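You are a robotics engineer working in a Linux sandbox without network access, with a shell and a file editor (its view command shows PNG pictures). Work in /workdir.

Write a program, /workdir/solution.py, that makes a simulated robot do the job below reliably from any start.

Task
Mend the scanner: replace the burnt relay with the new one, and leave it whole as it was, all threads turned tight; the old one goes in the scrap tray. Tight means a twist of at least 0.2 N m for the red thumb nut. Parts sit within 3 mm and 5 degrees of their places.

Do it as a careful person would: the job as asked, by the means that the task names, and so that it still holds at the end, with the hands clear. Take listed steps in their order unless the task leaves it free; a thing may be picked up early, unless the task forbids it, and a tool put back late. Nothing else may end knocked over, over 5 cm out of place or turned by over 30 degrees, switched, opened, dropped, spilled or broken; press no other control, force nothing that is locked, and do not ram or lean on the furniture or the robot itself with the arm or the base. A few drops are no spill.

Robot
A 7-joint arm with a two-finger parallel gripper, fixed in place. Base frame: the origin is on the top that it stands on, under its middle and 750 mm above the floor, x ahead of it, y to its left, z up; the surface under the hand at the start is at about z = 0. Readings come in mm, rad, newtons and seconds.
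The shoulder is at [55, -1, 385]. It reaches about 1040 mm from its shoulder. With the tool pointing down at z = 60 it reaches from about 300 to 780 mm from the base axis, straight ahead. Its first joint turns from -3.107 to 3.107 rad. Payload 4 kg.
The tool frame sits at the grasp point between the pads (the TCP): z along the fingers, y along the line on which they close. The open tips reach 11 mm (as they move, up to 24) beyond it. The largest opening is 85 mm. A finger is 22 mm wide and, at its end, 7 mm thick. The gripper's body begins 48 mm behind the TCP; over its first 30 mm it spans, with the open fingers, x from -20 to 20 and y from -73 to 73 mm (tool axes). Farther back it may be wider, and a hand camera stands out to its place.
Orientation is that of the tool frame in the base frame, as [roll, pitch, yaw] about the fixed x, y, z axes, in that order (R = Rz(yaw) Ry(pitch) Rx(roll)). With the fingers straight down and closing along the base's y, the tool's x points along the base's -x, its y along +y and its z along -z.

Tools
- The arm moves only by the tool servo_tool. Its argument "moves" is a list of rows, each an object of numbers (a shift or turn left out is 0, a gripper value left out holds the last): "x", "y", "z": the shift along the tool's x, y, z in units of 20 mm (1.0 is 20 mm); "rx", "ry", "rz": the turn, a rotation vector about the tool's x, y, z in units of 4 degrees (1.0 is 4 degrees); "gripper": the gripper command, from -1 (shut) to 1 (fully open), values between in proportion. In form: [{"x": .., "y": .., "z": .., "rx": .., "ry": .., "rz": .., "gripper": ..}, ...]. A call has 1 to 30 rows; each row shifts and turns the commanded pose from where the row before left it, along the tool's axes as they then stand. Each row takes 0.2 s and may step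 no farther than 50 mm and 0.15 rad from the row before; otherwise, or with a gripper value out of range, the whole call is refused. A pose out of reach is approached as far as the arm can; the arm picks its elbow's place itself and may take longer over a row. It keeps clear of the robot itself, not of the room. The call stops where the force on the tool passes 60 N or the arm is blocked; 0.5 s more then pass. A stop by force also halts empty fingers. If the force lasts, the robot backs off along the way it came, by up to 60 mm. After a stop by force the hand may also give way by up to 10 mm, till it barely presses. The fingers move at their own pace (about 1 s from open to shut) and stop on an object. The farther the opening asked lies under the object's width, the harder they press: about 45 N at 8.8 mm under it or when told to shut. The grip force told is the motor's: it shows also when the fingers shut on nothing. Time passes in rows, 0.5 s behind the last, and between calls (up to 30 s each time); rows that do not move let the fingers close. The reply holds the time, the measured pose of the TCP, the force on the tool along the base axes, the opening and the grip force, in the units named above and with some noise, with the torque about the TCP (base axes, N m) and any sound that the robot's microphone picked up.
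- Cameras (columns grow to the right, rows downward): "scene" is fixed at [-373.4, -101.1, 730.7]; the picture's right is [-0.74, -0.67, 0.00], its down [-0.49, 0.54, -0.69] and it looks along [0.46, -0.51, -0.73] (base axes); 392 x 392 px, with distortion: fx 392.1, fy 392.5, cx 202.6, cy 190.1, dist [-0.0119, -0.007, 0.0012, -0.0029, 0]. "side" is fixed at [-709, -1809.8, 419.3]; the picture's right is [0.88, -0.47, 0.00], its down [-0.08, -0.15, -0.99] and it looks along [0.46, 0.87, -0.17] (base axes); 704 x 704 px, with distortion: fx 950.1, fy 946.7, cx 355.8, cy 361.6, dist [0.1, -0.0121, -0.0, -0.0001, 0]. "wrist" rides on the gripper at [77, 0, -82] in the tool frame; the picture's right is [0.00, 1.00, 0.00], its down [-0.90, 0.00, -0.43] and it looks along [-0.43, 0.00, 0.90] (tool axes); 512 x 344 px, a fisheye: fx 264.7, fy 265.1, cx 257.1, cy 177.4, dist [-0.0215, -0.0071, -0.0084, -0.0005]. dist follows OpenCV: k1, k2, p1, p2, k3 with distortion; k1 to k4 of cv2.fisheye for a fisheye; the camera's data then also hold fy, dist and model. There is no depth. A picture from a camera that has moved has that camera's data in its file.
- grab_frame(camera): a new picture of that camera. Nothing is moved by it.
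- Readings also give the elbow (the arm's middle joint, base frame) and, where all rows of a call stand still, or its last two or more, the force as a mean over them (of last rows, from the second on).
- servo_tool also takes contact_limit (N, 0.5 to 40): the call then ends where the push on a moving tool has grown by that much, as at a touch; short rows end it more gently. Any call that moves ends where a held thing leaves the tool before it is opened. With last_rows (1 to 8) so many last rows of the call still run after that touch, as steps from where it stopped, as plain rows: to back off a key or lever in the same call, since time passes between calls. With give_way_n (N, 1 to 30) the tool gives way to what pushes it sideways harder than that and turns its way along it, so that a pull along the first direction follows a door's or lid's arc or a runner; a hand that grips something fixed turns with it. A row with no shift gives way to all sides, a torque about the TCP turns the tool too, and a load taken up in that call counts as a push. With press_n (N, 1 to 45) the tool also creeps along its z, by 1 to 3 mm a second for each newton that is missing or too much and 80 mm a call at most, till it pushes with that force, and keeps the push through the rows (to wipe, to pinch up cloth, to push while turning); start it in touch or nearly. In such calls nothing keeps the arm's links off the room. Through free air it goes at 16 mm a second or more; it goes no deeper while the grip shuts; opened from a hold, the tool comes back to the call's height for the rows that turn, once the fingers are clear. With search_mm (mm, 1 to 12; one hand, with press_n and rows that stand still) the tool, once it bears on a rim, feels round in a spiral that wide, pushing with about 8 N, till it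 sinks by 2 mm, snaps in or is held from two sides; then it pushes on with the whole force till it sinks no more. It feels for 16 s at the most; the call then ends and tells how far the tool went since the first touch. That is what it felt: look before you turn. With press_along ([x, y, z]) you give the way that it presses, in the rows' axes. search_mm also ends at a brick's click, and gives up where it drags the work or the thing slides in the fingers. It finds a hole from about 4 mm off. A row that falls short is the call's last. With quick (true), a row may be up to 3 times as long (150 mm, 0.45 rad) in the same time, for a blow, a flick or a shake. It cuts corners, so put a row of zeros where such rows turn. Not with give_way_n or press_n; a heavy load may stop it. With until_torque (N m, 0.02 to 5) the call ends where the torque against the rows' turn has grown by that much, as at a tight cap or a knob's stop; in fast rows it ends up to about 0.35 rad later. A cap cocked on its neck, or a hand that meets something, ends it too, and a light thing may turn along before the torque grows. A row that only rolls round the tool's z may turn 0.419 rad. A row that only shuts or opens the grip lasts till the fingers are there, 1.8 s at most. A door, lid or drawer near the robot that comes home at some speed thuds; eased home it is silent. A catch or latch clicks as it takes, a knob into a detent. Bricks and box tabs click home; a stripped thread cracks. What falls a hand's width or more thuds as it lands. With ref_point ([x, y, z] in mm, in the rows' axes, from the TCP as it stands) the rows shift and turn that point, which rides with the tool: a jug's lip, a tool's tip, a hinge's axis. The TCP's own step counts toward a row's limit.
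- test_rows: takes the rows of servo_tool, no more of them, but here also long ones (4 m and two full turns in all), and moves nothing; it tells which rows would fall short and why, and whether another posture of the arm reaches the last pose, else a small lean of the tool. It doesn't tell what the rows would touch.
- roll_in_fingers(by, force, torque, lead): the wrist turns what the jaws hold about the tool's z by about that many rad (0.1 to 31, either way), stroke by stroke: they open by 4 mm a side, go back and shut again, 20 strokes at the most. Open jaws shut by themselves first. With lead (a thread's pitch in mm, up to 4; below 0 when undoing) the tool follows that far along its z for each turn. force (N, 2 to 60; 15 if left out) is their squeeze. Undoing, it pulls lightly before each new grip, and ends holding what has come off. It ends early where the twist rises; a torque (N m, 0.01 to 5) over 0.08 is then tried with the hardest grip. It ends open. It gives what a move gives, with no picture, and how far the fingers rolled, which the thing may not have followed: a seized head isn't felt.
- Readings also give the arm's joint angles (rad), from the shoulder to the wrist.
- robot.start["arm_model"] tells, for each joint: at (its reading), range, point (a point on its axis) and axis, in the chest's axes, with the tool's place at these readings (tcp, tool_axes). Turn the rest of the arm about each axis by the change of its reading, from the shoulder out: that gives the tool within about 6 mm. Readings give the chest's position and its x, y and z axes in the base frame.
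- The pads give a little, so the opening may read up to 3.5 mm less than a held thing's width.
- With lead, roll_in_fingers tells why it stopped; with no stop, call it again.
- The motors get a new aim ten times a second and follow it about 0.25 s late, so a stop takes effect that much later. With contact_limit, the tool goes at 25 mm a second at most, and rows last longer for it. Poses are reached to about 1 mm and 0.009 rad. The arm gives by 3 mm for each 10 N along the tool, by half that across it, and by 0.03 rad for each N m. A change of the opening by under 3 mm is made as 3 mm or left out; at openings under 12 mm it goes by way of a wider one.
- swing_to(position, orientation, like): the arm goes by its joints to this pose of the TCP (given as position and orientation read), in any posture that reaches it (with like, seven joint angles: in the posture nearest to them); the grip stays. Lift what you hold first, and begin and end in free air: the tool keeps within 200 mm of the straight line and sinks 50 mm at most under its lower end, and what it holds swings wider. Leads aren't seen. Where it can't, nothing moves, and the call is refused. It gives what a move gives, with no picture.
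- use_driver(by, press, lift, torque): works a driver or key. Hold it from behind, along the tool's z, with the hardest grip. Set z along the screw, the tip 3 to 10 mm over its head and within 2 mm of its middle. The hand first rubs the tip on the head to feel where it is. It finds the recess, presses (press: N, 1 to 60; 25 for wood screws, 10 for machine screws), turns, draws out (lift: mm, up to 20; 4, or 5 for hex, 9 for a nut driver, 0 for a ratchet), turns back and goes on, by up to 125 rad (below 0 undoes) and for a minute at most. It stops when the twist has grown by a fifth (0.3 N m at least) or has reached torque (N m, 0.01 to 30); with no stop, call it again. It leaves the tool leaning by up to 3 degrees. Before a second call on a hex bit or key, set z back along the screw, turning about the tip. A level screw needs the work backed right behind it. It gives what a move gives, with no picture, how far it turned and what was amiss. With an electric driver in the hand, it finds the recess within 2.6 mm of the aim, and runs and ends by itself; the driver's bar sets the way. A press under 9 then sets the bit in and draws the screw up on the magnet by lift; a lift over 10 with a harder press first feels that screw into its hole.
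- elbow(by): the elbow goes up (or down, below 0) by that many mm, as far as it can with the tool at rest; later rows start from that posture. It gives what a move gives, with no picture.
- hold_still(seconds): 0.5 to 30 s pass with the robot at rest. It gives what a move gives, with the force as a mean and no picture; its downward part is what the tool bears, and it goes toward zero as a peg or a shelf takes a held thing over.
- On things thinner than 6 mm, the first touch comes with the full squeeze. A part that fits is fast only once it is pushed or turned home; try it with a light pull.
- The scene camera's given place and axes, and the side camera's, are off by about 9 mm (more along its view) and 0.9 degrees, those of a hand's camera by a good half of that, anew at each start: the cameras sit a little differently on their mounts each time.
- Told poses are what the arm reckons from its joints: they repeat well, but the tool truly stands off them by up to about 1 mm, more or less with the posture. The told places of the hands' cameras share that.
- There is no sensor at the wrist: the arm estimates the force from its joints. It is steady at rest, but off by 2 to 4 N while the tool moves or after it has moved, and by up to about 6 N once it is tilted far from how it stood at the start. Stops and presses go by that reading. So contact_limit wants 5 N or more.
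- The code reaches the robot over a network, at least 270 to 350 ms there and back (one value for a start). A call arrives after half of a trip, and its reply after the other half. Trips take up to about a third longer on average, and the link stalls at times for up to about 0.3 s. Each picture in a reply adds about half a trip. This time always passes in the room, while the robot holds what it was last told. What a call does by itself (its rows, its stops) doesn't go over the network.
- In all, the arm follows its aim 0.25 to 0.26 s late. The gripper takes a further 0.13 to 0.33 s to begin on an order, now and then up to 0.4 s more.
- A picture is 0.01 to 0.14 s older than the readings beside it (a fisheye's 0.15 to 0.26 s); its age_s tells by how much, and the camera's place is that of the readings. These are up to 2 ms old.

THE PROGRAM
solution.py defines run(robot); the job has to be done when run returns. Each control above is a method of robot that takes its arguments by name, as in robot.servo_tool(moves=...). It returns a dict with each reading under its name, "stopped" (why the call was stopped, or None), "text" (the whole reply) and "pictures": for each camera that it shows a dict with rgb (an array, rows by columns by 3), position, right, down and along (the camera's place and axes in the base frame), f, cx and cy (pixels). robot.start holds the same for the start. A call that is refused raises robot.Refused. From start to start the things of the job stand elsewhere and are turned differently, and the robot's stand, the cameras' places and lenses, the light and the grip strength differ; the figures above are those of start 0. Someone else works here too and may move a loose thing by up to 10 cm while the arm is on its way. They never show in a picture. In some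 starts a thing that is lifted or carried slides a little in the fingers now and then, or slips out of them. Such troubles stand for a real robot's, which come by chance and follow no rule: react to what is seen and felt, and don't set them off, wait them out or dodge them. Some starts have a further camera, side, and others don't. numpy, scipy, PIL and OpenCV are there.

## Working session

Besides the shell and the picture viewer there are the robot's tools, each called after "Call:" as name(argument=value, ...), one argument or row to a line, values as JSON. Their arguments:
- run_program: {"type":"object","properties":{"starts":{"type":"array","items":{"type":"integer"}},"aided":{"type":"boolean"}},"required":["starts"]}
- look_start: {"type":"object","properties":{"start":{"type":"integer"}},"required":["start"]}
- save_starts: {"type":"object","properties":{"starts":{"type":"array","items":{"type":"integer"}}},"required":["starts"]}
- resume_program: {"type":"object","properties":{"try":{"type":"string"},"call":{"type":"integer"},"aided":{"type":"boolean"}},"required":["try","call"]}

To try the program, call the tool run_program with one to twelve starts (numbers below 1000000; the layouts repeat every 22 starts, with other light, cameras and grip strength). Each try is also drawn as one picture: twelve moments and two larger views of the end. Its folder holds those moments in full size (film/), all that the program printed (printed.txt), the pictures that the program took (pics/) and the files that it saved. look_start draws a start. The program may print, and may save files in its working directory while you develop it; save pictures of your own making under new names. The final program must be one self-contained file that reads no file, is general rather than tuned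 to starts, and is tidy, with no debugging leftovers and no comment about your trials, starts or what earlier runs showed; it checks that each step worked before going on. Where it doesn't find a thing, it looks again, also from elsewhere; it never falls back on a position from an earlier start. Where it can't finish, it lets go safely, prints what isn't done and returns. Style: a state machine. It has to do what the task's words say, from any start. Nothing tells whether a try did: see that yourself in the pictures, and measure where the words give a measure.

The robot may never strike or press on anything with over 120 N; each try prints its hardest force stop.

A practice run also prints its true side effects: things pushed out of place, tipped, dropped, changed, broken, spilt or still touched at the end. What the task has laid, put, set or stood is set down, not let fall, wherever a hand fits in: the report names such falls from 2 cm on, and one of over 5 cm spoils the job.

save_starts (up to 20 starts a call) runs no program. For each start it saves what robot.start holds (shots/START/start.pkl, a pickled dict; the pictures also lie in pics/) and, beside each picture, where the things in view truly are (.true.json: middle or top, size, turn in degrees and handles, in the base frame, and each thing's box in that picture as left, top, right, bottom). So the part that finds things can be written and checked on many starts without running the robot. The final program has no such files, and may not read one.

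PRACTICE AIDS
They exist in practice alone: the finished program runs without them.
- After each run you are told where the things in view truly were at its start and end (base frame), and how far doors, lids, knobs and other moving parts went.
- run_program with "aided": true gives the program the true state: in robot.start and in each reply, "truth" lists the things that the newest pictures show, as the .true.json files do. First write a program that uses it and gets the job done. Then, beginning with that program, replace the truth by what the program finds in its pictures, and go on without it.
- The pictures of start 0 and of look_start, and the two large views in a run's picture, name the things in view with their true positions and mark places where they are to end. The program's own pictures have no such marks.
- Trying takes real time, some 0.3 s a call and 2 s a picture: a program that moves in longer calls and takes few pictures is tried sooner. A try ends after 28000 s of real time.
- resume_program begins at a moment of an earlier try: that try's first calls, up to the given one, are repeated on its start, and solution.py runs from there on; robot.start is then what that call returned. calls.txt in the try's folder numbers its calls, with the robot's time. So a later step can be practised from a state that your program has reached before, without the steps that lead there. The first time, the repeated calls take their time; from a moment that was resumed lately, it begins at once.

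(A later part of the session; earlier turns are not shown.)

```bash
cd /workdir && cat src/40_view.py src/50_find.py
```

```text
# ---------------------------------------------------------------- pictures

class View:
    """One picture with its camera; a hand's view also knows where the fingers are in the way."""

    def __init__(self, picture, tool=None, opening=None, mount=np.zeros(6)):
        self.image = cv2.GaussianBlur(np.asarray(picture['rgb'], np.float32), (0, 0), 0.6)
        self.told = pose(picture['position'], np.array([picture[k] for k in ('right', 'down', 'along')]).T)
        self.focal = np.array([picture['f'], picture.get('fy', picture['f'])])
        self.centre = np.array([picture['cx'], picture['cy']])
        self.fisheye = picture.get('model') == 'fisheye'
        self.distortion = np.append(picture.get('dist', []), np.zeros(5))
        self.mount = mount
        self.screen = Shape() if tool is None else Shape().add(hand_shape(opening), tool)

    def behind(self, things):
        """The same view, knowing that these things hide what lies behind them."""
        view = copy.copy(self)
        view.screen = solids_of(things).add(self.screen)
        return view

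    def camera(self, mount=None):
        mount = self.mount if mount is None else mount
        return self.told @ pose(mount[:3], turn(np.radians(mount[3:])))

    @property
    def eye(self):
        return self.camera()[:3, 3]

    def project(self, points, mount=None):
        """Pixels of points; those outside the lens's field go far off the picture."""
        local, k = apply(inverse(self.camera(mount)), points), self.distortion
        off_axis = np.hypot(local[..., 0], local[..., 1]) + 1e-9
        angle = np.arctan2(off_axis, local[..., 2])
        if self.fisheye:
            plane = local[..., :2] * (angle * np.polyval([*k[3::-1], 1], angle ** 2) / off_axis)[..., None]
        else:
            x, y = (local[..., i] / np.maximum(local[..., 2], 1e-3) for i in (0, 1))
            square = x * x + y * y
            gain = np.polyval([k[4], k[1], k[0], 1], square)
            plane = np.stack([x * gain + 2 * k[2] * x * y + k[3] * (square + 2 * x * x),
                              y * gain + 2 * k[3] * x * y + k[2] * (square + 2 * y * y)], -1)
        plane[angle > (0.98 if self.fisheye else 0.85)] = -10
        return plane * self.focal + self.centre

    def inside(self, pixels, margin=2):
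        height, width = self.image.shape[:2]
        return ((pixels >= margin) & (pixels <= [width - 1 - margin, height - 1 - margin])).all(-1)

    def colours(self, pixels):
        pixels = np.asarray(pixels, np.float32)
        return cv2.remap(self.image, pixels[..., 0], pixels[..., 1], cv2.INTER_LINEAR,
                         borderMode=cv2.BORDER_REPLICATE)

    def shows(self, points):
        points = np.asarray(points, float)
        hidden = self.screen.hides(self.eye, points.reshape(-1, 3), 0).reshape(points.shape[:-1])
        return self.inside(self.project(points)) & ~hidden


class Borders:
    """Where a view shows the borders of a shape, looked for within so many pixels of its pose."""

    def __init__(self, view, shape, place, reach):
        rows = shape.outline(apply(inverse(place), view.eye))
        rows = rows[view.shows(apply(place, rows[:, 0] + rows[:, 2]))]
        pixels, ahead, outward = (view.project(apply(place, rows[:, 0] + step))
                                  for step in (0, 0.1 * rows[:, 1], 0.1 * rows[:, 2]))
        good = view.inside(pixels) & view.inside(ahead) & (np.linalg.norm(ahead - pixels, axis=1) > 1e-3)
        rows, pixels, along, outward = rows[good], pixels[good], (ahead - pixels)[good], (outward - pixels)[good]
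        along /= np.linalg.norm(along, axis=1, keepdims=True)
        normals = along[:, ::-1] * [1, -1]
        self.normals = normals * np.sign((normals * outward).sum(1, keepdims=True))
        self.view, self.points = view, rows[:, 0]
        self.offsets, self.strength = np.zeros(len(rows)), np.zeros(len(rows))
        if len(rows):
            self._search(pixels, along, rows[:, 5], reach)
        self.targets = (pixels * self.normals).sum(1) + self.offsets

    def _search(self, pixels, along, tones, reach):
        steps = np.arange(-reach - 1.5, reach + 1.6, 0.5)
        lines = pixels[:, None] + steps[None, :, None] * self.normals[:, None]
        colours = sum(self.view.colours(lines + side * along[:, None]) for side in (-0.8, 0, 0.8)) / 3
        profile = np.einsum('nsc,nc->ns', colours, tones)
        drop, steps = profile[:, :-4] - profile[:, 4:], steps[2:-2]
        before, middle, after = drop[:, :-2], drop[:, 1:-1], drop[:, 2:]
        peaks = np.where((middle >= before) & (middle > after), np.maximum(middle, 0), 0)
        best = (np.sqrt(peaks) * np.exp(-0.5 * (steps[1:-1] / reach) ** 2)).argmax(1)
        before, middle, after, peak = (a[np.arange(len(best)), best] for a in (before, middle, after, peaks))
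        fraction = (before - after) / np.minimum(before - 2 * middle + after, -1e-6)
        self.offsets = steps[1:-1][best] + 0.25 * np.clip(fraction, -1, 1)
        self.strength = np.clip((peak - 4) / 16, 0, 1)

    def misses(self, place, mount=None):
        return (self.view.project(apply(place, self.points), mount) * self.normals).sum(1) - self.targets


def settle(measure, start, play, reaches):
    """Fit parameters to borders; measure(values, reach) gives a miss function and the borders' strength.

    Each parameter is held to its start within its play, and a play of 0 fixes it.  The last
    parameter is the pixels by which blur swells every shape.
    """
    values, play = np.array(start, float), np.array(play, float)
    free = np.flatnonzero(play)
    for reach in reaches:
        miss, strength = measure(values, reach)
        if len(strength) < 6:
            break
        base = miss(values)
        slopes = np.stack([(miss(values + 0.02 * np.eye(len(values))[i]) - base) / 0.02 for i in free], 1)
        step = np.zeros(len(free))
        for scale in np.geomspace(reach, max(0.5, reach / 5), 5):
            weights = strength / (1 + ((base + slopes @ step) / scale) ** 2) ** 2 / max(0.6, scale) ** 2
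            normal = slopes.T @ (slopes * weights[:, None]) + np.diag(play[free] ** -2.0)
            step = -np.linalg.solve(normal, slopes.T @ (weights * base) + (values - start)[free] / play[free] ** 2)
        values[free] += step
    miss, strength = measure(values, 2.0)
    support = strength * np.exp(-0.5 * (miss(values) / 0.9) ** 2)
    return values, support.sum() / max(len(support), 12)


def nudged(place, values, axes=np.eye(3)):
    """A pose shifted (mm) and turned about its origin (degrees) along the given axes."""
    return pose(place[:3, 3] + axes @ values[:3], turn(axes @ np.radians(values[3:6])) @ place[:3, :3])


def fit(views, shape, place, play, axes=np.eye(3), reaches=(6, 4, 3, 2, 2)):
    """The pose that lays a shape's borders on the views, and the share of them that is confirmed."""
    def measure(values, reach):
        found = [Borders(view, shape, nudged(place, values, axes), reach) for view in views]
        return (lambda v: np.concatenate([b.misses(nudged(place, v, axes)) for b in found]) + v[6],
                np.concatenate([b.strength for b in found]))

    values, quality = settle(measure, np.zeros(7), [*play, 0.15], reaches)
    return nudged(place, values, axes), quality


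def fit_mount(views, shape, place, mount):
    """Learn how the hand's camera truly sits, from views of one thing on the bench from several sides."""
    def measure(values, reach):
        for view in views:
            view.mount = values[6:12]
        found = [Borders(view, shape, nudged(place, values), reach) for view in views]
        return (lambda v: np.concatenate([b.misses(nudged(place, v), v[6:12]) for b in found]) + v[12],
                np.concatenate([b.strength for b in found]))

    start = np.concatenate([np.zeros(6), mount, [0]])
    play = [20, 20, 0, 0, 0, 10, 8, 8, 8, 1.5, 1.5, 1.5, 0.3]
    values, quality = settle(measure, start, play, (14, 12, 9, 6, 4, 3, 2, 2))
    return values[6:12], nudged(place, values), quality


# ---------------------------------------------------------------- finding things

def bench_grid(centre, count, cell):
    """Points on the bench, count cells to each side of a centre; the first index runs along x."""
    steps = np.arange(-count, count + 1) * cell
    return np.stack(np.broadcast_arrays(steps[:, None] + centre[0], steps[None] + centre[1], 0.0), -1)


def border_maps(view, grid, tone, directions):
    """For each direction, how clearly the tone drops that way at each point of a level grid."""
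    pixels = view.project(grid)
    level = cv2.GaussianBlur(view.colours(pixels) @ tone.astype(np.float32), (0, 0), 0.8)
    slope_x, slope_y = np.gradient(level)
    size = np.hypot(slope_x, slope_y) + 1e-6
    weight = np.minimum(size / 6, 1) * cv2.erode(view.inside(pixels).astype(np.uint8), np.ones((5, 5)))
    ways = circle(2, sides=directions).astype(np.float32)
    agreement = np.maximum(np.tensordot(ways, -np.array([slope_x, slope_y]) / size, 1), 0)
    return weight * np.square(np.square(agreement))


def borders_from_above(shape, count):
    """Some points on the borders that a shape shows from above, their outward bearings and their tones."""
    rows = np.vstack([shape.outline(400 * unit(side) + 1000 * UP) for side in range(45, 360, 90)])
    rows = rows[np.abs(rows[:, 1, 2]) < 0.9]
    rows = rows[np.linspace(0, len(rows) - 1, count).astype(int)]
    normals = np.cross(rows[:, 1], UP)
    return rows[:, 0], bearing(normals.T * np.sign((normals * rows[:, 2]).sum(1))), list(map(tuple, rows[:, 5]))


def guesses(views, shape, rests, centre, span, ceiling=0.0, directions=24):
    """The likeliest poses of a shape within a span of a centre, by a vote of its edges.

    Each rest is tried at every heading, and raised off the bench up to the ceiling.
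    """
    size = np.linalg.norm(shape.edges[:, 0] - shape.middle, axis=1).max()
    cell = max(min(size / 12, 4.0), span / 130, 2.5 if ceiling else 1.0)
    borders = [borders_from_above(Shape().add(shape, rest), 60 if ceiling else 90) for rest in rests]
    reach = max(np.linalg.norm(points[:, :2], axis=1).max() for points, _, _ in borders)
    inner, rim, rises = int(span / cell), int(reach / cell) + 1, np.arange(0, int(ceiling / cell) + 1, 2)
    grid, width = bench_grid(centre, inner + rim, cell), 2 * inner + 1

    @functools.cache
    def plane(level, tone):
        maps = sum(border_maps(view, grid + UP * level * cell, np.array(tone), directions) for view in views)
        return (maps * 255 / len(views)).astype(np.uint8)

    @functools.cache
    def stack(level, tone):
        return np.stack([plane(level + rise, tone) for rise in rises], 1)

    found = []
    for rest, (points, outward, tones) in zip(rests, borders):
        stacks = [stack(round(z / cell), tone) for z, tone in zip(points[:, 2], tones)]
        best, best_heading = np.zeros((2, len(rises), width, width), np.int16)
        for heading in range(0, 360, int(np.degrees(2 * cell / reach)) or 1):
            cells = np.round(apply(flat(0, 0, heading), points)[:, :2] / cell).astype(int) + rim
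            ways = np.round((outward + heading) * directions / 360).astype(int) % directions
            score = np.zeros_like(best)
            for maps, way, (i, j) in zip(stacks, ways, cells):
                score += maps[way, :, i:i + width, j:j + width]
            best_heading[score > best] = heading
            best = np.maximum(best, score)
        top = best.max(0)
        peaks = np.argwhere((top == cv2.dilate(top, np.ones((9, 9)))) & (top > 10 * len(points)))
        for i, j in peaks[np.argsort(-top[tuple(peaks.T)])[:40]]:
            k = best[:, i, j].argmax()
            found.append((top[i, j], flat(*grid[i + rim, j + rim, :2], best_heading[k, i, j], rises[k] * cell) @ rest))
    return [place for _, place in sorted(found, key=lambda guess: -guess[0])]


def quarter_turns(shape, place):
    """A pose turned round the shape's middle, about whichever of its axes stands upright."""
    axis, middle = np.eye(3)[np.abs(place[2, :3]).argmax()], pose(shape.middle)
    return [place @ middle @ pose(axes=turn(axis * quarter * np.pi / 2)) @ inverse(middle) for quarter in range(4)]


def locate(views, shape, rests, centre, span, allowed=lambda place: True, rise=0.0, tilt=0.0, ceiling=0.0,
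           hunch=None):
    """The pose of a shape that the views confirm best, and how well they do."""
    def plausible(place):
        return any(view.shows(apply(place, shape.middle)) for view in views) and allowed(place)

    def evidence(found):
        place, quality = found
        return allowed(place) * quality ** 2 * sum(len(Borders(view, shape, place, 2).points) for view in views)

    def best_of(places):
        play, reaches = [10, 10, rise, tilt, tilt, 10], (8, 6, 4, 3, 2, 2)
        return max((fit(views, shape, place, play, reaches=reaches) for place in places), key=evidence)

    votes = filter(plausible, guesses(views, shape, rests, centre, span, ceiling))
    likeliest = list(itertools.islice(votes, 60 if ceiling else 8)) + ([] if hunch is None else [hunch])
    if not likeliest:
        return None, 0.0
    place, quality = best_of(quarter_turns(shape, best_of(likeliest)[0]))
    return place, quality * allowed(place)


def front_edge(views, leaflet, things):
    """The straight step in brightness where the bench ends, as a pose whose +y side is the top."""
    corners, best = solids_of(things).corners, (0.0, None)
    for angle in np.arange(-8, 8.1, 0.5):
        frame = leaflet @ flat(0, 0, angle)
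        across = apply(inverse(frame), corners)[:, 1].min() - np.arange(0.0, 350, 3)
        lines = np.stack(np.broadcast_arrays(np.arange(-250.0, 251, 10)[None], across[:, None], 0.0), -1)
        steps = []
        for view in views:
            inner, outer = (view.project(apply(frame, lines + [0, side, 0])) for side in (4, -4))
            steps.append(np.clip((view.colours(outer) - view.colours(inner)).mean(2) / 16, -1, 1) * view.inside(outer))
        scores = np.abs(np.mean(steps, (0, 2))) * np.linspace(1, 0.6, len(across))
        if scores.max() > best[0]:
            best = scores.max(), frame @ flat(0, across[scores.argmax()])
    return best[1] if best[0] > 0.25 else leaflet @ flat(0, apply(inverse(leaflet), corners)[:, 1].min())


def stamp(canvas, cells, margin):
    """Fill the hull of some cells, grown by a margin."""
    grown = (cells[:, None] + circle(2 * margin, sides=12)[None]).reshape(-1, 2)
    cv2.fillConvexPoly(canvas, cv2.convexHull(np.round(grown[:, ::-1] * 16).astype(np.int32)), 1, shift=4)
    return canvas


class Bench:
    """A map of the bare top between the leaflet and the front edge."""

    CELL, COUNT = 4.0, 215

    def __init__(self, views, leaflet, edge, things):
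        self.grid = bench_grid(ARM_AXIS, self.COUNT, self.CELL)
        self.leaflet, self.edge = leaflet, edge
        strip = self.holds(self.grid)
        points, known = self.grid[strip], solids_of(things)
        bare = np.zeros(len(points), bool)
        for view in views:
            spread = cv2.morphologyEx(view.image, cv2.MORPH_GRADIENT, np.ones((3, 3))).max(2)
            even = spread < 6 + 0.07 * view.image.mean(2)
            near = np.linalg.norm(points - view.eye, axis=1) < 2 * view.eye[2]
            seen = np.flatnonzero(view.shows(points) & near & ~bare)
            seen = seen[~known.hides(view.eye, points[seen], -4)]
            columns, rows = np.round(view.project(points[seen])).astype(int).T
            bare[seen] = even[rows, columns]
        self.bare = np.zeros(strip.shape, np.uint8)
        self.bare[strip] = bare
        self.bare = cv2.medianBlur(self.bare | self.footprints(things, 24), 3) & strip

    def holds(self, points):
        outward = self.edge[:3, 0] * np.sign(self.edge[:3, 0] @ (self.leaflet[:3, 3] - ARM_AXIS))
        return ((apply(inverse(self.leaflet), points)[..., 1] < 0) & (apply(inverse(self.edge), points)[..., 1] > 0)
                & ((points - ARM_AXIS) @ outward > -20))

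    def footprints(self, things, margin):
        covered = np.zeros(self.grid.shape[:2], np.uint8)
        for thing in things:
            cells = (apply(thing.place, thing.shape.corners) - ARM_AXIS)[:, :2] / self.CELL + self.COUNT
            stamp(covered, cells, margin / self.CELL)
        return covered

    def spots(self, outline, things, margin, stride=2):
        """Rows of x, y and heading, in easy reach, where an outline lies on bare top clear of the things."""
        free = self.bare & ~self.footprints(things, 1)
        left, top, width, height = cv2.boundingRect(free)
        window = np.s_[max(top - 1, 0):top + height + 1, max(left - 1, 0):left + width + 1]
        taken, grid = 1 - free[window].astype(np.float32), self.grid[window][::stride, ::stride]
        handy = (radius(grid) > 270) & (radius(grid) < 685)
        size, found = int((np.linalg.norm(outline, axis=1).max() + margin) / self.CELL) + 2, []
        for heading in bearing(self.edge[:, 0]) + np.arange(0, 180, 15):
            cells = apply(flat(0, 0, heading), np.vstack([outline, -outline]))[:, :2] / self.CELL + size
            kernel = stamp(np.zeros((2 * size + 1,) * 2, np.float32), cells, margin / self.CELL)
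            points = grid[(cv2.filter2D(taken, -1, kernel)[::stride, ::stride] < 0.5) & handy]
            found += [points + UP * heading, points + UP * (heading + 180)]
        return np.vstack(found)

    def rule_out(self, thing):
        self.bare &= ~self.footprints([thing], 4)
```

```bash
cd /workdir && cat src/60_arm.py src/70_plan.py
```

```text
# ---------------------------------------------------------------- moving

SHOULDER = ARM_AXIS + 385 * UP
UPPER_ARM, FOREARM, WRIST = 421.0, 314.0, 310.0
NEAREST_WRIST = 243.0
TWIST_LIMIT = 160.0
SLACK = 14.0    # how much wider than a part the fingers open for it


class Trouble(Exception):
    """A step did not work."""


def polar(tool):
    """A tool pose as azimuth, radius, height, the wrist's twist, and its swing about x and y."""
    axis = np.cross(-UP, tool[:3, 2])
    size = np.linalg.norm(axis)
    swing = axis / max(size, 1e-9) * np.arctan2(size, -tool[2, 2])
    around, heading = azimuth(tool[:3, 3]), bearing(turn(-swing) @ tool[:3, 0])
    return np.array([around, radius(tool[:3, 3]), tool[2, 3], wrap(heading - around), swing[0], swing[1]])


def from_polar(around, out, height, twisted, swing_x=0.0, swing_y=0.0):
    return pose(ARM_AXIS + unit(around) * out + UP * height, turn([swing_x, swing_y, 0]) @ down(around + twisted))


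def twist(tool):
    return polar(tool)[3]


def lean(tool):
    return angle_between(tool[:3, 2], -UP)


def way_out(tool):
    """The steepest way up that runs along the pads."""
    way = UP - tool[2, 1] * tool[:3, 1]
    return way / np.linalg.norm(way)


def backed(tool, distance):
    return shifted(tool, way_out(tool) * distance)


def strain(tool):
    """How far a pose lies beyond the arm's reach or the wrist's bend; below 0 it can be taken."""
    wrist = apply(tool, -UP * WRIST) - SHOULDER
    span = np.linalg.norm(wrist)
    cosine = (FOREARM ** 2 + span ** 2 - UPPER_ARM ** 2) / (2 * FOREARM * span)
    pitch = np.arcsin(wrist[2] / span) - np.arccos(np.clip(cosine, -1, 1))
    bend = angle_between(unit(bearing(wrist)) * np.cos(pitch) + UP * np.sin(pitch), tool[:3, 2])
    return max(244 - span, span - 716, bend - 112)


def off_the_base(tool, pivot):
    """The pose, leant about a point so far beyond the TCP if the elbow could not bend that close in."""
    short = max(0.0, NEAREST_WRIST - radius(tool[:3, 3]))
    point = pose(apply(tool, UP * pivot))
    return point @ pose(axes=turn(unit(azimuth(tool[:3, 3]) + 90) * short / WRIST)) @ inverse(point) @ tool


def difference(start, end):
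    """The shift and the turn vector from one pose to another, in the axes of the first."""
    step = inverse(start) @ end
    return step[:3, 3], turn_vector(step[:3, :3])


def rows_along(path):
    steps = (difference(start, end) for start, end in zip(path, path[1:]))
    return [dict(zip(('x', 'y', 'z', 'rx', 'ry', 'rz'), map(float, [*shift / 20, *np.degrees(vector) / 4])))
            for shift, vector in steps]


def grip_row(opening):
    return {'gripper': float(np.clip(opening / 42.5 - 1, -1, 1))}


def line(start, end, step):
    shift, vector = difference(start, end)
    count = int(max(np.linalg.norm(shift) / step, np.linalg.norm(vector) / 0.1)) + 1
    return [start @ pose(shift * share, turn(vector * share)) for share in np.linspace(0, 1, count + 1)]


def sweep(corners, pace=1.0):
    """Poses through corners given in polar terms, slowing down at each."""
    path = [from_polar(*corners[0])]
    for start, end in zip(corners, corners[1:]):
        change = np.abs(end - start)
        length = np.linalg.norm([np.radians(change[0]) * max(start[1], end[1]), change[1], change[2]])
        angle = np.radians(abs(end[0] + end[3] - start[0] - start[3])) + np.linalg.norm(change[4:])
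        strides = max(length / 42, angle / 0.14) / pace
        if strides > 0.01:
            count = int(strides + 2.9)
            paces = np.minimum(np.minimum(np.arange(count), np.arange(count)[::-1]) * 0.35 + 0.35, 1)
            path += [from_polar(*(start + (end - start) * share)) for share in np.cumsum(paces) / paces.sum()]
    return path


@functools.cache
def hand_balls(opening):
    """Balls (x, y, z, radius) that fill the hand, in the tool frame."""
    half, tip = opening / 2, finger_reach(opening)
    balls = [(0, 0, -72, 24), (0, 0, -105, 42), (0, 0, -145, 42), (0, 0, -190, 46), (0, 0, -245, 48),
             (0, 0, -WRIST, 60), (85, 0, -103, 22), (60, 0, -120, 20), (-40, 0, -112, 25)]
    for side in (-1, 1):
        balls += [(x, side * (half + 3.5), tip - back, 3.5) for x in (-8, 0, 8) for back in (3, 13, 23, 33)]
        balls += [(0, side * (43 + half / 4), z, 20) for z in (-68, -90)]
        balls += [(0, side * (half + 15), tip - 49, 15), (68, side * 25, -160, 25)]
    return np.array(balls, float)


class Room:
    """What the hand has to keep clear of."""

    def __init__(self, things):
        solids = solids_of(things).solids
        self.normals = np.vstack([normals for normals, _ in solids])
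        self.offsets = np.concatenate([offsets for _, offsets in solids])
        self.firsts = np.cumsum([0] + [len(offsets) for _, offsets in solids[:-1]])

    def gaps(self, tool, balls):
        """Each ball's distance to the nearest thing, and to the bench."""
        points = apply(tool, balls[:, :3])
        distances = np.maximum.reduceat(points @ self.normals.T - self.offsets, self.firsts, axis=1).min(1)
        return distances - balls[:, 3], points[:, 2] - balls[:, 3]

    def clearance(self, path, balls):
        return min(np.min(self.gaps(tool, balls)) for tool in path)

    def admits(self, tool, opening, margin=8.0):
        """Whether the hand can come down to a pose; the fingers may pass closer than the rest."""
        if abs(twist(tool)) > TWIST_LIMIT or max(strain(tool), strain(shifted(tool, 70 * UP))) > 0:
            return False
        balls = hand_balls(opening)
        finger = balls[:, 3] < 5
        for rise in (0, 15, 30, 60, 100, 160):
            to_things, to_bench = self.gaps(shifted(backed(tool, min(rise, 50)), max(rise - 50, 0) * UP), balls)
            if (to_things < np.where(finger, margin / 4, margin)).any() or (to_bench[~finger] < margin).any():
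                return False
        return True


class Linkage:
    """The arm's joints; left to itself, the arm turns them as little as it can."""

    def __init__(self, start):
        model, chest = start['arm_model'], pose(start['chest position'], np.transpose(start['chest axes']))
        self.angles, self.limits = np.array(model['at']), np.transpose(model['range'])
        self.points, self.axes = apply(chest, model['point']), model['axis'] @ chest[:3, :3].T
        self.tool = chest @ pose(model['tcp'], np.transpose(model['tool_axes']))

    def posture(self, joints):
        """The tool's pose, and a point and the axis of each joint."""
        link, points, axes = np.eye(4), [], []
        for point, axis, turned in zip(self.points, self.axes, turn(self.axes * (joints - self.angles)[:, None])):
            points.append(apply(link, point))
            axes.append(link[:3, :3] @ axis)
            link = link @ pose(point - turned @ point, turned)
        return link @ self.tool, np.array(points), np.array(axes)

    def forearms(self, joints, path):
        """Balls that fill the elbow and the forearm, at each pose of a path."""
        for target in path:
            for _ in range(2):
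                tool, points, axes = self.posture(joints)
                slopes = np.vstack([np.cross(axes, tool[:3, 3] - points).T / 1000, axes.T])
                miss = np.append((target - tool)[:3, 3] / 1000, turn_vector(target[:3, :3] @ tool[:3, :3].T))
                wanted = joints + np.linalg.lstsq(slopes, miss, rcond=0.003)[0]
                free = np.clip(wanted, *self.limits) == wanted
                joints = joints + np.linalg.lstsq(slopes * free, miss, rcond=0.003)[0]
            yield np.column_stack([[points[3], points[3:5].mean(0), points[4]], [95, 85, 65]])


class Arm:
    """The robot's controls; every move is reckoned from the measured pose."""

    def __init__(self, robot):
        self.robot, self.linkage = robot, Linkage(robot.start)
        self.mount, self.backdrop = np.zeros(6), None
        self.load, self.pinch = None, 0.0
        self._note(robot.start)

    def _note(self, reply):
        self.reply, self.opening, self.joints = reply, reply['opening'], np.array(reply['joint angles'])
        self.tool = pose(reply['position'], Rotation.from_euler('xyz', reply['orientation']).as_matrix())
        if self.load:
            self.load.place = self.tool @ self.load.in_hand
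            if self.opening < self.pinch - 5 or 'left the tool' in (reply['stopped'] or ''):
                part, self.load = self.load, None
                part.where = LOST
                raise Trouble(f'the {part.name} slipped out of the fingers')

    @property
    def height(self):
        return self.tool[2, 3]

    @property
    def wound_up(self):
        """Whether the wrist is bent over backward."""
        return self.joints[5] < 0

    def view(self, picture):
        return View(picture, self.tool, self.opening, self.mount)

    def look(self):
        return self.view(self.robot.grab_frame(camera='wrist')['pictures']['wrist'])

    def run(self, rows, **options):
        """Run rows; tells whether something stopped them."""
        for first in range(0, len(rows), 30):
            self._note(self.robot.servo_tool(moves=rows[first:first + 30], **options))
            if self.reply['stopped']:
                return True
        return False

    def raise_elbow(self):
        if abs(self.joints[2]) > 0.45:
            self._note(self.robot.elbow(by=300))

    def elbow_room(self, path):
        """How many poses of a path can be taken before the elbow swings too near the backdrop."""
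        if self.backdrop is None:
            return len(path)
        gaps = [self.backdrop.gaps(np.eye(4), balls)[0].min() for balls in self.linkage.forearms(self.joints, path)]
        return next((count for count, gap in enumerate(gaps) if gap < min(25, gaps[0] - 4)), len(path))

    def glide(self, path):
        """Go along a path, raising the elbow where it needs that; tells whether something stopped the arm."""
        for _ in range(5):
            count = self.elbow_room(path)
            stopped = self.run(rows_along(path[:count]))
            if stopped or count == len(path):
                return stopped
            self.raise_elbow()
            path = [self.tool] + path[count:]
        raise Trouble('no room for the elbow')

    def follow(self, path):
        if self.glide(path):
            raise Trouble(f"the arm was stopped: {self.reply['stopped']}")

    def can_follow(self, path):
        if self.elbow_room(path) < len(path):
            return False
        rows = rows_along(path[:-1:len(path) // 29 + 1] + path[-1:])
        try:
            return 'fall short' not in self.robot.test_rows(moves=rows)['text']
        except self.robot.Refused:
            return False

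    def balls(self):
        balls = hand_balls(self.opening)
        if self.load:
            points = apply(self.load.in_hand, self.load.shape.balls[:, :3])
            balls = np.vstack([balls, np.pad(points, ((0, 0), (0, 1)))])
        return balls

    def route(self, start, end, room, balls):
        """The lowest clear way up, round and down to a pose, or None."""
        first, last = polar(start), polar(end)
        if start is self.tool and abs(first[3]) > 150:
            first[3] -= 360 * round((first[3] - np.degrees(self.joints[6])) / 360)
        if apart(start, end) < 6 and np.linalg.norm(difference(start, end)[1]) < 0.06:
            return sweep([first, last])
        needed = min(12.0, room.clearance([shifted(end, UP * 60)], balls) - 1)
        bearable = max(0.0, strain(start) + 3)
        for height in max(first[2], last[2]) + np.array([0, 15, 30, 50, 75, 100, 130, 170, 220, 280]):
            over = [np.array([*corner[:2], height, *corner[3:]]) for corner in (first, last)]
            midway = (over[0] + over[1]) / 2 * [1, 0, 1, 0, 0, 0] + [0, 450, 0, 0, 0, 0]
            for corners in (over, [over[0], midway, over[1]]):
                across = sweep(corners, 0.33)
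                if max(map(strain, across)) < bearable and room.clearance(across, balls) >= needed:
                    return sweep([first, *corners, last])
        return None

    def travel(self, target, room):
        path = self.route(self.tool, target, room, self.balls())
        if path is None:
            raise Trouble('no clear way')
        self.follow(path)
        if np.linalg.norm(difference(self.tool, target)[0]) > 12:
            raise Trouble('the arm fell short of its aim')

    def swing(self, target):
        """Go by the joints to a pose, with the elbow up and the wrist bent the usual way."""
        angles = Rotation.from_matrix(target[:3, :3]).as_euler('xyz')
        posture = [float(np.radians(azimuth(target[:3, 3]))), 0.5, 0.0, 1.6, 0.0, 1.1, 0.0]
        self._note(self.robot.swing_to(position=target[:3, 3].tolist(), orientation=angles.tolist(), like=posture))

    def steer(self, target, within=0.35):
        """Close the last gap to a pose in free air."""
        for _ in range(4):
            shift, vector = difference(self.tool, target)
            if np.linalg.norm(shift[:2]) < within and abs(shift[2]) < 1 and np.linalg.norm(vector) < within / 70:
                break
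            self.follow(line(self.tool, target, 10))

    def feel(self, target, limit=6.0, step=5.0):
        """Go straight to a pose until something is touched; tells whether it was."""
        return self.run(rows_along(line(self.tool, target, step)), contact_limit=limit)

    def lower(self, target, limit=6.0, beyond=0.0, step=5.0):
        """Go down to a pose, or a little beyond to find what bears there; gives the height left over."""
        for _ in range(4):
            before = self.height
            touched = self.feel(shifted(target, -UP * beyond), limit, step)
            if not touched or self.height < target[2, 3] + 1.5 or self.height > before - 1.5:
                break
        return self.height - target[2, 3]

    def draw_up(self, height, limit, step=5.0):
        """Lift straight to a height unless something holds back; tells whether it got there."""
        for _ in range(4):
            before = self.height
            if not self.feel(at_height(self.tool, height), limit, step):
                return True
            if self.height < before + 1.5:
                break
        return False

    def wiggle_in(self, force, reach):
        self.run([{}] * 3, press_n=force, search_mm=reach)

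    def press(self, force):
        """Push along the tool; tells whether something snapped in."""
        self.run([{}] * 8, press_n=force)
        return 'snap' in self.reply['text']

    def open(self, opening):
        self.load = None
        if abs(self.opening - opening) > 3:
            self.run([grip_row(opening)])

    def take(self, part, width):
        """Shut the fingers on a part and make sure that they hold something of its width."""
        self.run([grip_row(0)])
        if not -4.5 < self.opening - width < 3:
            found = self.opening
            self.open(width + SLACK)
            raise Trouble(f'the fingers shut to {found:.0f} mm on the {part.name}')
        part.where, part.in_hand = HELD, inverse(self.tool) @ part.place
        self.load, self.pinch = part, self.opening

    def roll(self, degrees, rise=0.0):
        """Rows that turn the tool about its axis, anticlockwise from above, while it rises."""
        count = int(abs(degrees) / 23.9) + 1
        return [{'rz': float(-degrees / count / 4), 'z': float(-rise / count / 20)}] * count

    def twist_tight(self, torque):
        """Turn what is between the fingers clockwise; tells whether its twist rose to the torque."""
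        self._note(self.robot.roll_in_fingers(by=2.0, force=20, torque=torque, lead=1.0))
        return 'rose to the torque' in self.reply['text']


# ---------------------------------------------------------------- grasps and spots

MOST_LEAN = 57.0

# The tool's pose in a part's own frame, the part's width there, and the opening with which the fingers come and go.
Grasp = collections.namedtuple('Grasp', 'tool width opening')


def finger_tips(opening):
    corners = rectangle(22, opening + 14)
    return np.column_stack([corners, np.full(4, finger_reach(opening))])


def lowest_tip(tool, opening):
    return apply(tool, finger_tips(opening))[:, 2].min()


def is_handy(tool):
    """Whether the wrist is not twisted far and the fingers do not point away from the base."""
    return abs(twist(tool)) < 115 and tool[:3, 2] @ unit(azimuth(tool[:3, 3])) < 0.35


def upright_grasps(part):
    """The grasps with the fingers straight down on an upright part."""
    return [Grasp(pose(UP * part.height, down(spin)), part.width, part.width + SLACK) for spin in part.kind.spins]


def pinches(part, place, slack=SLACK):
    """The grasps that take a part however it lies, with the finger tips a little over what it lies on."""
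    bottom = apply(place, part.shape.corners)[:, 2].min()
    for hold, side, degrees in itertools.product(part.kind.holds, (1, -1), (-52, -45, -38, -30, -15, 0, 15, 30, 38, 45, 52)):
        across = side * place[:3, :3] @ hold.axis
        if abs(across[2]) > np.sin(np.radians(MOST_LEAN)):
            continue
        along = np.cross(UP, across) / np.linalg.norm(across[:2])
        axes = np.column_stack([along, across, np.cross(along, across)]) @ turn([0, np.radians(degrees), 0])
        tool = pose(apply(place, hold.middle) - (finger_reach(hold.width) - hold.depth) * axes[:, 2], axes)
        tips = min(lowest_tip(tool, opening) for opening in (hold.width, hold.width + slack)) - bottom
        for rise in {max(0, floor - tips) for floor in ((2, 5, 8.5) if abs(degrees) <= 30 else (2,))}:
            if rise < hold.depth + 5 and lean(tool) < MOST_LEAN:
                yield Grasp(inverse(place) @ backed(tool, rise), hold.width, hold.width + slack)


def releases(part, grasp, rung):
    """The poses over a spot in which a grasp can let a part go so that it rests on a rung, each with its cost."""
    for tilted, spin in itertools.product(rung, part.kind.spins):
        place = tilted @ flat(0, 0, spin)
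        tool = place @ grasp.tool
        if lean(tool) < MOST_LEAN:
            bulk = hand_balls(grasp.opening)[hand_balls(grasp.opening)[:, 3] > 5]
            drop = max(0, 1 - lowest_tip(tool, grasp.width), 9 - (apply(tool, bulk[:, :3])[:, 2] - bulk[:, 3]).min())
            if drop < 10:
                tilt = angle_between(tilted[2, :3], rung[0][2, :3])
                yield lean(tool) ** 2 / 45 + 0.3 * tilt + 3 * drop, shifted(place, UP * drop)


def awkwardness(part, place, grasp):
    """Leaning, shallow, wide, tight and off-centre grasps are the worse ones."""
    tips = apply(grasp.tool, UP * finger_reach(grasp.width))
    tool = place @ grasp.tool
    return (lean(tool) ** 2 / 45 + 0.5 * tool[2, 3] + 0.5 * abs(tips[0] - part.shape.middle[0])
            + 0.5 * grasp.width + 5 * (grasp.width + SLACK - grasp.opening))


def transfers(part, place, grasps, rungs):
    """Pairs of a grasp and a release that bring a part from a pose to one of the rungs, the best first."""
    found = [(cost + awkwardness(part, place, grasp), grasp, release)
             for grasp in grasps for rung in rungs for cost, release in releases(part, grasp, rung)]
    return [(grasp, release) for _, grasp, release in sorted(found, key=lambda transfer: transfer[0])]


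def lay_out(bench, parts, things, near, margin):
    """Spots on the bench for all these parts and the hand that sets them down, or None."""
    if not parts:
        return []
    part, room, tried = parts[0], Room(things), np.zeros((0, 3))
    grasp = inverse(part.in_hand) if part.where == HELD else upright_grasps(part)[0].tool
    outline = np.vstack([part.shape.corners, apply(grasp, finger_tips(part.width + SLACK))])
    spots = bench.spots(outline, things, margin)
    twists = wrap(spots[:, 2] + bearing(grasp[:, 0]) - bearing((spots - ARM_AXIS).T))
    costs = np.linalg.norm(spots[:, :2] - near[:2], axis=1) + 0.5 * np.abs(radius(spots) - 450) + 0.5 * np.abs(twists)
    dead_ends = 0
    for spot in spots[np.argsort(costs)]:
        if ((np.linalg.norm(tried[:, :2] - spot[:2], axis=1) < 30) & (np.abs(wrap(tried[:, 2] - spot[2])) < 20)).any():
            continue
        tried = np.vstack([tried, spot])
        if room.admits(flat(*spot) @ grasp, part.width + SLACK, 12):
            laid = Thing(part.name, part.shape, flat(*spot))
            others = lay_out(bench, parts[1:], things + [laid], near, margin)
            if others is not None:
                return [laid] + others
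            dead_ends += 1
            if dead_ends > 3 * len(parts):
                break
    return None


def moves(bench, part, grasps, things, reserved):
    """Ways to get a part upright, the best first: a grasp, and the pose in which the part is let go.

    Where no grasp sets it upright at once, it is laid where the next one takes it up the ladder.
    """
    room, rungs = Room(things), part.kind.ladder
    for rank, others in [(0, things + reserved)] + [(rank, things) for rank in range(len(rungs))]:
        rung, later, onward = rungs[rank], Room(others), upright_grasps(part)
        if rank:
            onward = [grasp for grasp, _ in transfers(part, rung[0], pinches(part, rung[0]), rungs[:rank])]

        def leads_on(spot):
            tools = ((spot @ rung[0] @ grasp.tool, grasp.opening) for grasp in onward[:6])
            return any(is_handy(tool) and later.admits(tool, opening, 10) for tool, opening in tools)

        for grasp, release in transfers(part, part.place, grasps, [rung])[:16]:
            put = release @ grasp.tool
            outline = np.vstack([apply(place, part.shape.corners) for place in (release, rung[0])]) * [1, 1, 0]
            spots = bench.spots(outline, others, 14, stride=6)
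            twists = wrap(spots[:, 2] + bearing(put[:, 1]) + 90 - bearing((spots - ARM_AXIS).T))
            costs = (np.abs(radius(spots) - 500) + 0.3 * np.linalg.norm(spots[:, :2] - part.middle[:2], axis=1)
                     + np.abs(twists - twist(part.place @ grasp.tool) / 2))
            likeliest = (flat(*spot) for spot in spots[np.argsort(costs)][:2500])
            good = (spot for spot in likeliest if room.admits(spot @ put, grasp.opening) and leads_on(spot))
            yield from ((grasp, spot @ release) for spot in itertools.islice(good, 0, 20, 5))
```

```bash
cd /workdir && sed -n 1,360p src/80_job.py
```

```text
# ---------------------------------------------------------------- the job

SURE = 0.55         # share of a shape's borders that a picture has to confirm
THREAD = 6.0        # turns, and mm, from the start of a post's thread to the nut's seat
TIGHT = 0.4         # N m
MOST_STEPS = 220


class Job:
    """A state machine: each state is a method that does one step, checks it and returns the next."""

    def __init__(self, robot):
        self.robot, self.arm = robot, Arm(robot)
        self.stand, self.wall = Thing('stand', STAND, np.eye(4)), Thing('wall', WALL)
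        self.scanner, self.leaflet = Thing('scanner', CHASSIS), Thing('leaflet', LEAFLET)
        self.tray, self.holder = Thing('scrap tray', TRAY), Thing('relay holder', HOLDER)
        self.nuts = [Part(f'{name} thumb nut', NUT, NUT_KIND, flat(x, 0, 0, NUT_SEAT))
                     for name, x in zip(('first', 'second'), POSTS)]
        self.plates = [Part('shield plate', SHIELD, SHIELD_KIND, flat(0, 0, 0, 91)),
                       Part('driver board', DRIVER, DRIVER_KIND, flat(0, 0, 0, 71)),
                       Part('hold-down bar', BAR, BAR_KIND, flat(0, 0, 0, 55))]
        self.relays = [Part('relay', BURNT_RELAY, RELAY_KIND, flat(x, 0, 0, SOCKET_FLOOR)) for x in SOCKETS]
        self.new = Part('new relay', GOOD_RELAY, RELAY_KIND, None)
        self.parts = self.plates + self.nuts + self.relays + [self.new]
        self.burnt = self.bench = self.part = None
        self.high_views, self.low_views, self.failed_grasps, self.regrip = [], [], [], False
        self.tight = set(self.nuts)
        self.troubles = collections.Counter()

    def run(self):
        state, steps = self.find_scanner, 0
        while state:
            steps += 1
            if steps == MOST_STEPS:
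                state = self.give_up
            try:
                state = state()
            except (Trouble, ValueError, self.robot.Refused) as trouble:
                state = self.after_trouble(state, trouble)

    # What is known

    def things(self, *without):
        things = [self.stand, self.wall, self.scanner, self.leaflet, self.tray, self.holder]
        things += [part for part in self.parts if part.where != LOST]
        return [thing for thing in things if thing.place is not None and thing not in without]

    def room(self, *without):
        return Room(self.things(self.arm.load, *without))

    def fitted(self):
        return [part for part in self.parts if part.where == FITTED]

    def opening_up(self):
        return self.burnt is None or self.burnt.where == FITTED

    def to_come_off(self):
        return [part for part in self.plates + self.nuts if part.where == FITTED and self.opening_up()]

    def put_scanner(self, place):
        self.scanner.place = place
        for part in self.fitted():
            part.place = place @ part.seat

    def scanner_shape(self, whole):
        """The scanner as it now is; unless whole, only the edges that have no play count."""
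        shape = Shape().add(CHASSIS)
        for part in self.fitted():
            shape.add(part.shape, part.seat, part.shape is GOOD_RELAY or (whole and part.kind is not RELAY_KIND))
        return shape

    def spots_for(self, parts, *without):
        for margin in (16, 9, 4):
            laid = lay_out(self.bench, parts, self.things(self.arm.load, *without), self.scanner.middle, margin)
            if laid is not None:
                return laid
        raise Trouble('no room on the bench')

    # Looking

    def travel(self, tool, *without):
        self.arm.travel(tool, self.room(*without))

    def look_from(self, point, height, twisted, degrees=0.0):
        """A view from over a point, or from the nearest pose that is clear."""
        room, around = self.room(), azimuth(point)
        for rise, share, out in itertools.product((0, 30, 60, 100, 150), (1, 0.5), (670, 620)):
            spot = ARM_AXIS + unit(around) * np.clip(radius(point), 290, out) + UP * (height + rise)
            tool = pose(spot, down(around + twisted * share, degrees))
            if strain(tool) < 0 and room.clearance([tool], self.arm.balls()) > 15:
                self.arm.travel(tool, room)
                self.arm.raise_elbow()
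                return self.arm.look()
        raise Trouble('no clear place to look from')

    def overview(self, around, attempt):
        """Two views from high up that take in the bench; each attempt is from somewhere else."""
        aside = (0, 1, -1)[attempt % 3]
        return [self.look_from(ARM_AXIS + unit(around + 9 * aside) * out, 335, 30 * aside, 15) for out in (560, 330)]

    def spot(self, thing, views, centre, span, close=False):
        """Look for a thing in some views; tells whether it was found."""
        others = self.things(thing)
        views, room = [view.behind(others) for view in views], Room(others)

        def allowed(place):
            if thing is self.leaflet:
                return apply(inverse(place), self.scanner.middle)[1] < -50
            before_leaflet = -apply(inverse(self.leaflet.place), apply(place, thing.shape.middle))[1]
            return 0 < before_leaflet < 450 and room.clearance([place], thing.shape.balls) > -6

        if close and thing.askew:
            place, quality = locate(views, thing.shape, tumbles(thing.shape), centre, span, allowed, 10, 10, 112, thing.place)
        else:
            place, quality = locate(views, thing.shape, thing.rests, centre, span, allowed, hunch=thing.place)
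        if quality < (SURE if close else SURE - 0.1):
            return False
        if thing.shape is NUT:
            place = place @ flat(0, 0, bearing(place[2]) + 90)
        elif thing is not self.leaflet:
            place = facing_like(place, thing.place)
        thing.place = place
        if thing.askew and thing.bottom < 3.5:
            thing.place = shifted(place, -UP * thing.bottom)
        return True

    def look_closely(self, thing, point):
        """Measure a thing near a point from two sides or, if it may be askew, from four; tells whether it is there."""
        height = 170 if thing.where == LOST else thing.top + 90
        if thing.askew:
            twists = np.copysign(1, twist(self.arm.tool)) * np.array([135, 45, -45, -135])
            views = [self.look_from(point + 60 * unit(azimuth(point) + twisted), height, twisted) for twisted in twists]
        else:
            first = np.copysign(50, twist(self.arm.tool))
            views = [self.look_from(point, height, twisted) for twisted in (first, -first)]
        return self.spot(thing, views, point, 130, close=True)

    def find(self, thing):
        """Bring a loose thing's place up to date, looking ever more widely."""
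        if thing.place is not None and self.look_closely(thing, thing.middle):
            return
        around = azimuth(self.scanner.middle)
        for attempt, along in enumerate((0, -90, 90)):
            spotted = self.spot(thing, self.overview(around, attempt), ARM_AXIS + unit(around) * 500, 400)
            if spotted and self.look_closely(thing, thing.middle):
                return
            if thing.where == LOST and self.look_closely(thing, apply(self.scanner.place, along * ALONG)):
                return
        raise Trouble(f'the {thing.name} is nowhere to be seen')

    def scanner_views(self):
        """Views of the scanner from above or, with a plate in the way, from beside it."""
        place, middle = self.scanner.place, self.scanner.middle
        along = wrap(bearing(place[:, 0]) - azimuth(middle), 180)
        if self.arm.load in self.plates:
            side = np.sign(apply(inverse(place), self.arm.tool[:3, 3])[1]) * 130 * place[:3, 1]
            points = [middle + side, middle - side]
            stations = [(point, wrap(bearing(place[:, 0]) - azimuth(point), 180)) for point in points]
        else:
            stations = [(middle, along), (middle, along - np.copysign(90, along))]
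        for point, twisted in stations:
            yield self.look_from(point, 170, twisted)

    def measure_scanner(self, count=1):
        """Make sure where the scanner stands, from at least so many views; gives the views."""
        views, before = [], self.scanner.place
        for view in self.scanner_views():
            views.append(view.behind(self.things(self.scanner, *self.fitted())))
            place, quality = fit(views, self.scanner_shape(False), before, [3, 3, 0, 0, 0, 2])
            moved = np.linalg.norm(apply(place, CHASSIS.corners) - apply(before, CHASSIS.corners), axis=1).max()
            if len(views) >= count and quality > SURE and moved < 1.5:
                if not self.arm.load:
                    self.put_scanner(place)
                return views
        if quality < SURE:
            place, quality = locate(views, self.scanner_shape(True), UPRIGHT, before[:3, 3], 160)
            if quality < SURE - 0.1:
                raise Trouble('the scanner is not where it was')
        self.put_scanner(facing_like(place, before))
        return views

    def height_over_seat(self, part, views):
        """How far a part stands over its seat, by the pictures; None if they don't show it there."""
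        views = [view.behind([other for other in self.fitted() if other is not part]) for view in views]
        slack = 0.0 if part in self.nuts else 0.5
        fits = [fit(views, part.shape, shifted(self.scanner.place @ part.seat, UP * rise), [slack, slack, 3, 0, 0, slack])
                for rise in (0, 3, 6)]
        place, quality = max(fits, key=lambda found: found[1])
        return place[2, 3] - part.seat[2, 3] if quality > SURE - 0.1 else None

    def measure_in_hand(self):
        """See how the held part sits in the fingers now; tells whether the picture shows it."""
        arm, part = self.arm, self.arm.load
        view, tool, spin = arm.look(), arm.tool, 0 if part in self.nuts else 0.5

        def slid(place):
            return np.linalg.norm(apply(place, part.shape.middle) - part.middle)

        def likelihood(found):
            return found[1] - 0.014 * slid(found[0]) - 0.001 * angle_between(found[0][:3, 2], part.place[:3, 2])

        place, quality = fit([view], part.shape, part.place, [1, 0.5, 0, 0.3, 0.5, spin], tool[:3, :3])
        if quality < SURE + 0.1 or slid(place) > 1.5:
            starts = (tool @ pose((slide, 0, sink), turn([0, np.radians(tip), 0])) @ part.in_hand
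                      for slide, sink, tip in itertools.product(range(-16, 17, 4), (-4, 0, 4, 8), (-14, -7, 0, 7, 14)))
            fits = (fit([view], part.shape, start, [4, 0.5, 3, 0.5, 5, spin], tool[:3, :3]) for start in starts)
            place, quality = max([(place, quality)] + [found for found in fits if found[1] > SURE + 0.05], key=likelihood)
        if quality > SURE - 0.15:
            part.in_hand, part.place = inverse(tool) @ place, place
        return quality > SURE - 0.15

    def make_sure_of(self, thing):
        """One more look from where the hand is: the thing must not have been moved meanwhile."""
        fitted = self.fitted() if thing is self.scanner else []
        shape = self.scanner_shape(True) if fitted else thing.shape
        view = self.arm.look().behind(self.things(thing, *fitted))
        place, quality = fit([view], shape, thing.place, [2, 2, 0, 0, 0, 1])
        if quality < SURE - 0.2 or apart(place, thing.place) > 4:
            raise Trouble(f'the {thing.name} is no longer where it was')

    # Handling

    def tool_for(self, place):
        return off_the_base(place @ inverse(self.arm.load.in_hand), self.arm.load.height)

    def reach_for(self, part, tool, opening):
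        """Bring the open fingers down round a part, feeling the way."""
        arm = self.arm
        self.travel(backed(tool, 50))
        arm.open(opening)
        self.make_sure_of(self.scanner if part.where == FITTED else part)
        if arm.lower(backed(tool, 4)) > 3:
            raise Trouble(f'the fingers did not get down round the {part.name}')
        arm.steer(tool, 0.7)
        if part.where == LOOSE and part is not self.burnt:
            self.make_sure_of(part)

    def pick_up(self, part, grasp):
        """Take a loose part and lift it clear of what it lay on."""
        arm = self.arm
        self.failed_grasps.append(part.place @ grasp.tool)
        self.reach_for(part, part.place @ grasp.tool, grasp.opening)
        arm.take(part, grasp.width)
        on_scanner = part.top > 35 and apart(part.place, self.scanner.place) < 200
        if not arm.draw_up(arm.height + (POST_TOP + 8 - part.bottom if on_scanner else 15), 15):
            self.let_go(LOST)
            raise Trouble(f'the {part.name} is caught on something')
        self.failed_grasps.clear()

    def has_failed(self, tool):
        """Whether a grasp like this one has just been tried in vain."""
        changes = (difference(failed, tool) for failed in self.failed_grasps)
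        return any(np.linalg.norm(shift) < 3 and np.linalg.norm(vector) < 0.1 for shift, vector in changes)

    def straight_grasps(self, part):
        """The grasps from straight above that the hand has room for, if a part stands upright on the bench."""
        if part.place[2, 2] < 0.99 or part.bottom > 1:
            return []
        room = self.room(part)
        return [grasp for grasp in upright_grasps(part) if room.admits(part.place @ grasp.tool, grasp.opening)]

    def way_to(self, tool, opening):
        """The empty hand's way into a grasp, or None if there is no room for the hand or the elbow."""
        arm, room = self.arm, self.room()
        path = room.admits(tool, opening) and arm.route(arm.tool, backed(tool, 50), room, arm.balls())
        return path + [tool] if path and arm.elbow_room(path + [tool]) > len(path) else None

    def plan_move(self, part, grasps):
        """The best grasp and release on a part's way to upright that the arm can follow."""
        arm, room, reserved = self.arm, self.room(part), self.spots_for(self.to_come_off(), part)
        for grasp, goal in itertools.islice(moves(self.bench, part, grasps, self.things(part), reserved), 200):
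            take, put = part.place @ grasp.tool, goal @ grasp.tool
            there = [arm.tool] if arm.load else self.way_to(take, grasp.opening)
            onward = arm.route(shifted(take, UP * 45), shifted(put, UP * 45), room, hand_balls(grasp.opening))
            if onward and arm.can_follow(there + onward + [put]):
                return grasp, goal
        raise Trouble(f'no way to set the {part.name} upright')

    def set_down(self, place, borne=True):
        """Carry the held part to a pose and lower it; tells whether it got there and, if it should be, is borne."""
        arm = self.arm
        self.travel(shifted(self.tool_for(place), UP * 45))
        for _ in range(2):
            doubt = 4 if arm.load is not self.burnt and self.measure_in_hand() else 9
            if -doubt - 3 < arm.lower(self.tool_for(place), 5, beyond=(doubt + 5) * borne) < doubt:
                return True
        return False

    def let_go(self, where):
        arm, part = self.arm, self.arm.load
        opening = arm.pinch + SLACK + 1
        dip = -lowest_tip(arm.tool, opening)
        if dip > 1:
            arm.follow(line(arm.tool, shifted(arm.tool, UP * dip), 10))
        arm.open(opening)
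        part.where = where

    def leave_on_bench(self, place):
        arm, part = self.arm, self.arm.load
        laid = Thing(part.name, part.shape, place)
        if not self.set_down(place, laid.bottom < 1):
            self.bench.rule_out(laid)
            raise Trouble(f'the {part.name} is not borne at the height of the bench')
        self.let_go(LOOSE)
        part.place = pose((*part.place[:2, 3], place[2, 3]), place[:3, :3])
        arm.follow(line(arm.tool, backed(arm.tool, 45), 20))

    def stroke_range(self, nut):
        """The wrist's twists between which the hand and the arm are clear over a nut."""
        room = self.room(self.scanner, *self.fitted())
        runs = itertools.groupby(range(-130, 131, 10),
                                 lambda twisted: room.admits(self.over_nut(nut, twisted, 0), nut.width + SLACK, 10))
        twists = max((list(run) for clear, run in runs if clear), key=len, default=[])
        spare = sum(self.troubles[state, nut] for state in ('unscrew', 'screw_down'))
        twists = twists[spare:len(twists) - spare]
        while len(twists) > 3:
            low, high = twists[0], twists[-1]
            stroke = [self.over_nut(nut, twisted, 0) for twisted in twists[len(twists) // 2::-1] + twists]
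            if self.arm.can_follow(sweep([polar(self.arm.tool), polar(stroke[0])]) + stroke):
                return low, high
            twists = twists[1:-1]
        raise Trouble(f'no room to turn the {nut.name}')

    def over_nut(self, nut, twisted, rise):
        seat = (self.scanner.place @ nut.seat)[:3, 3]
        return off_the_base(from_polar(azimuth(seat), radius(seat), seat[2] + nut.height + rise, twisted), 15)

    def stroke(self, nut, degrees, rise, **options):
        """Pinch a nut and turn it; tells whether the turn was stopped."""
        stopped = self.arm.run([grip_row(nut.width - 10)] + self.arm.roll(degrees, rise), **options)
        if abs(self.arm.opening - nut.width) > 4:
            raise Trouble(f'the fingers missed the {nut.name}')
        return stopped

    def turn_back(self, nut, twisted, rise):
        arm = self.arm
        arm.run([grip_row(nut.width + SLACK)] + arm.roll(twisted - twist(arm.tool)))
        arm.steer(self.over_nut(nut, twisted, rise), 0.7)

    # States

    def find_scanner(self):
        """Find the scanner, first in the fixed cameras, and learn on it how the hand's camera sits."""
        arm, shape, attempt = self.arm, self.scanner_shape(True), self.troubles['find_scanner', None]
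        cameras = sorted(self.robot.start['pictures'], key=lambda camera: camera != 'scene')
        camera = cameras[attempt % len(cameras)]
        picture = self.robot.grab_frame(camera=camera)['pictures'][camera]
        hint, quality = locate([arm.view(picture) if camera == 'wrist' else View(picture)], shape, UPRIGHT,
                               ARM_AXIS, 600, lambda place: 200 < radius(place[:3, 3]) < 750)
        if quality < 0.3:
            raise Trouble(f'the {camera} camera does not show the scanner')
        self.high_views = self.overview(azimuth(hint[:3, 3]), attempt)
        levels = [flat(0, 0, 0, z) for z in (-14, 0, 14)]
        place, quality = locate(self.high_views[1:], shape, levels, hint[:3, 3], 150, rise=10, hunch=hint)
        if quality < 0.35:
            raise Trouble('the hand camera does not show the scanner')
        # The scanner stands on the bench, so its seeming height is an error of the camera's place.
        mount = np.append(-place[2, 3] * self.high_views[1].told[2, :3], np.zeros(3))
        place = at_height(place, 0)
        self.put_scanner(place)
```

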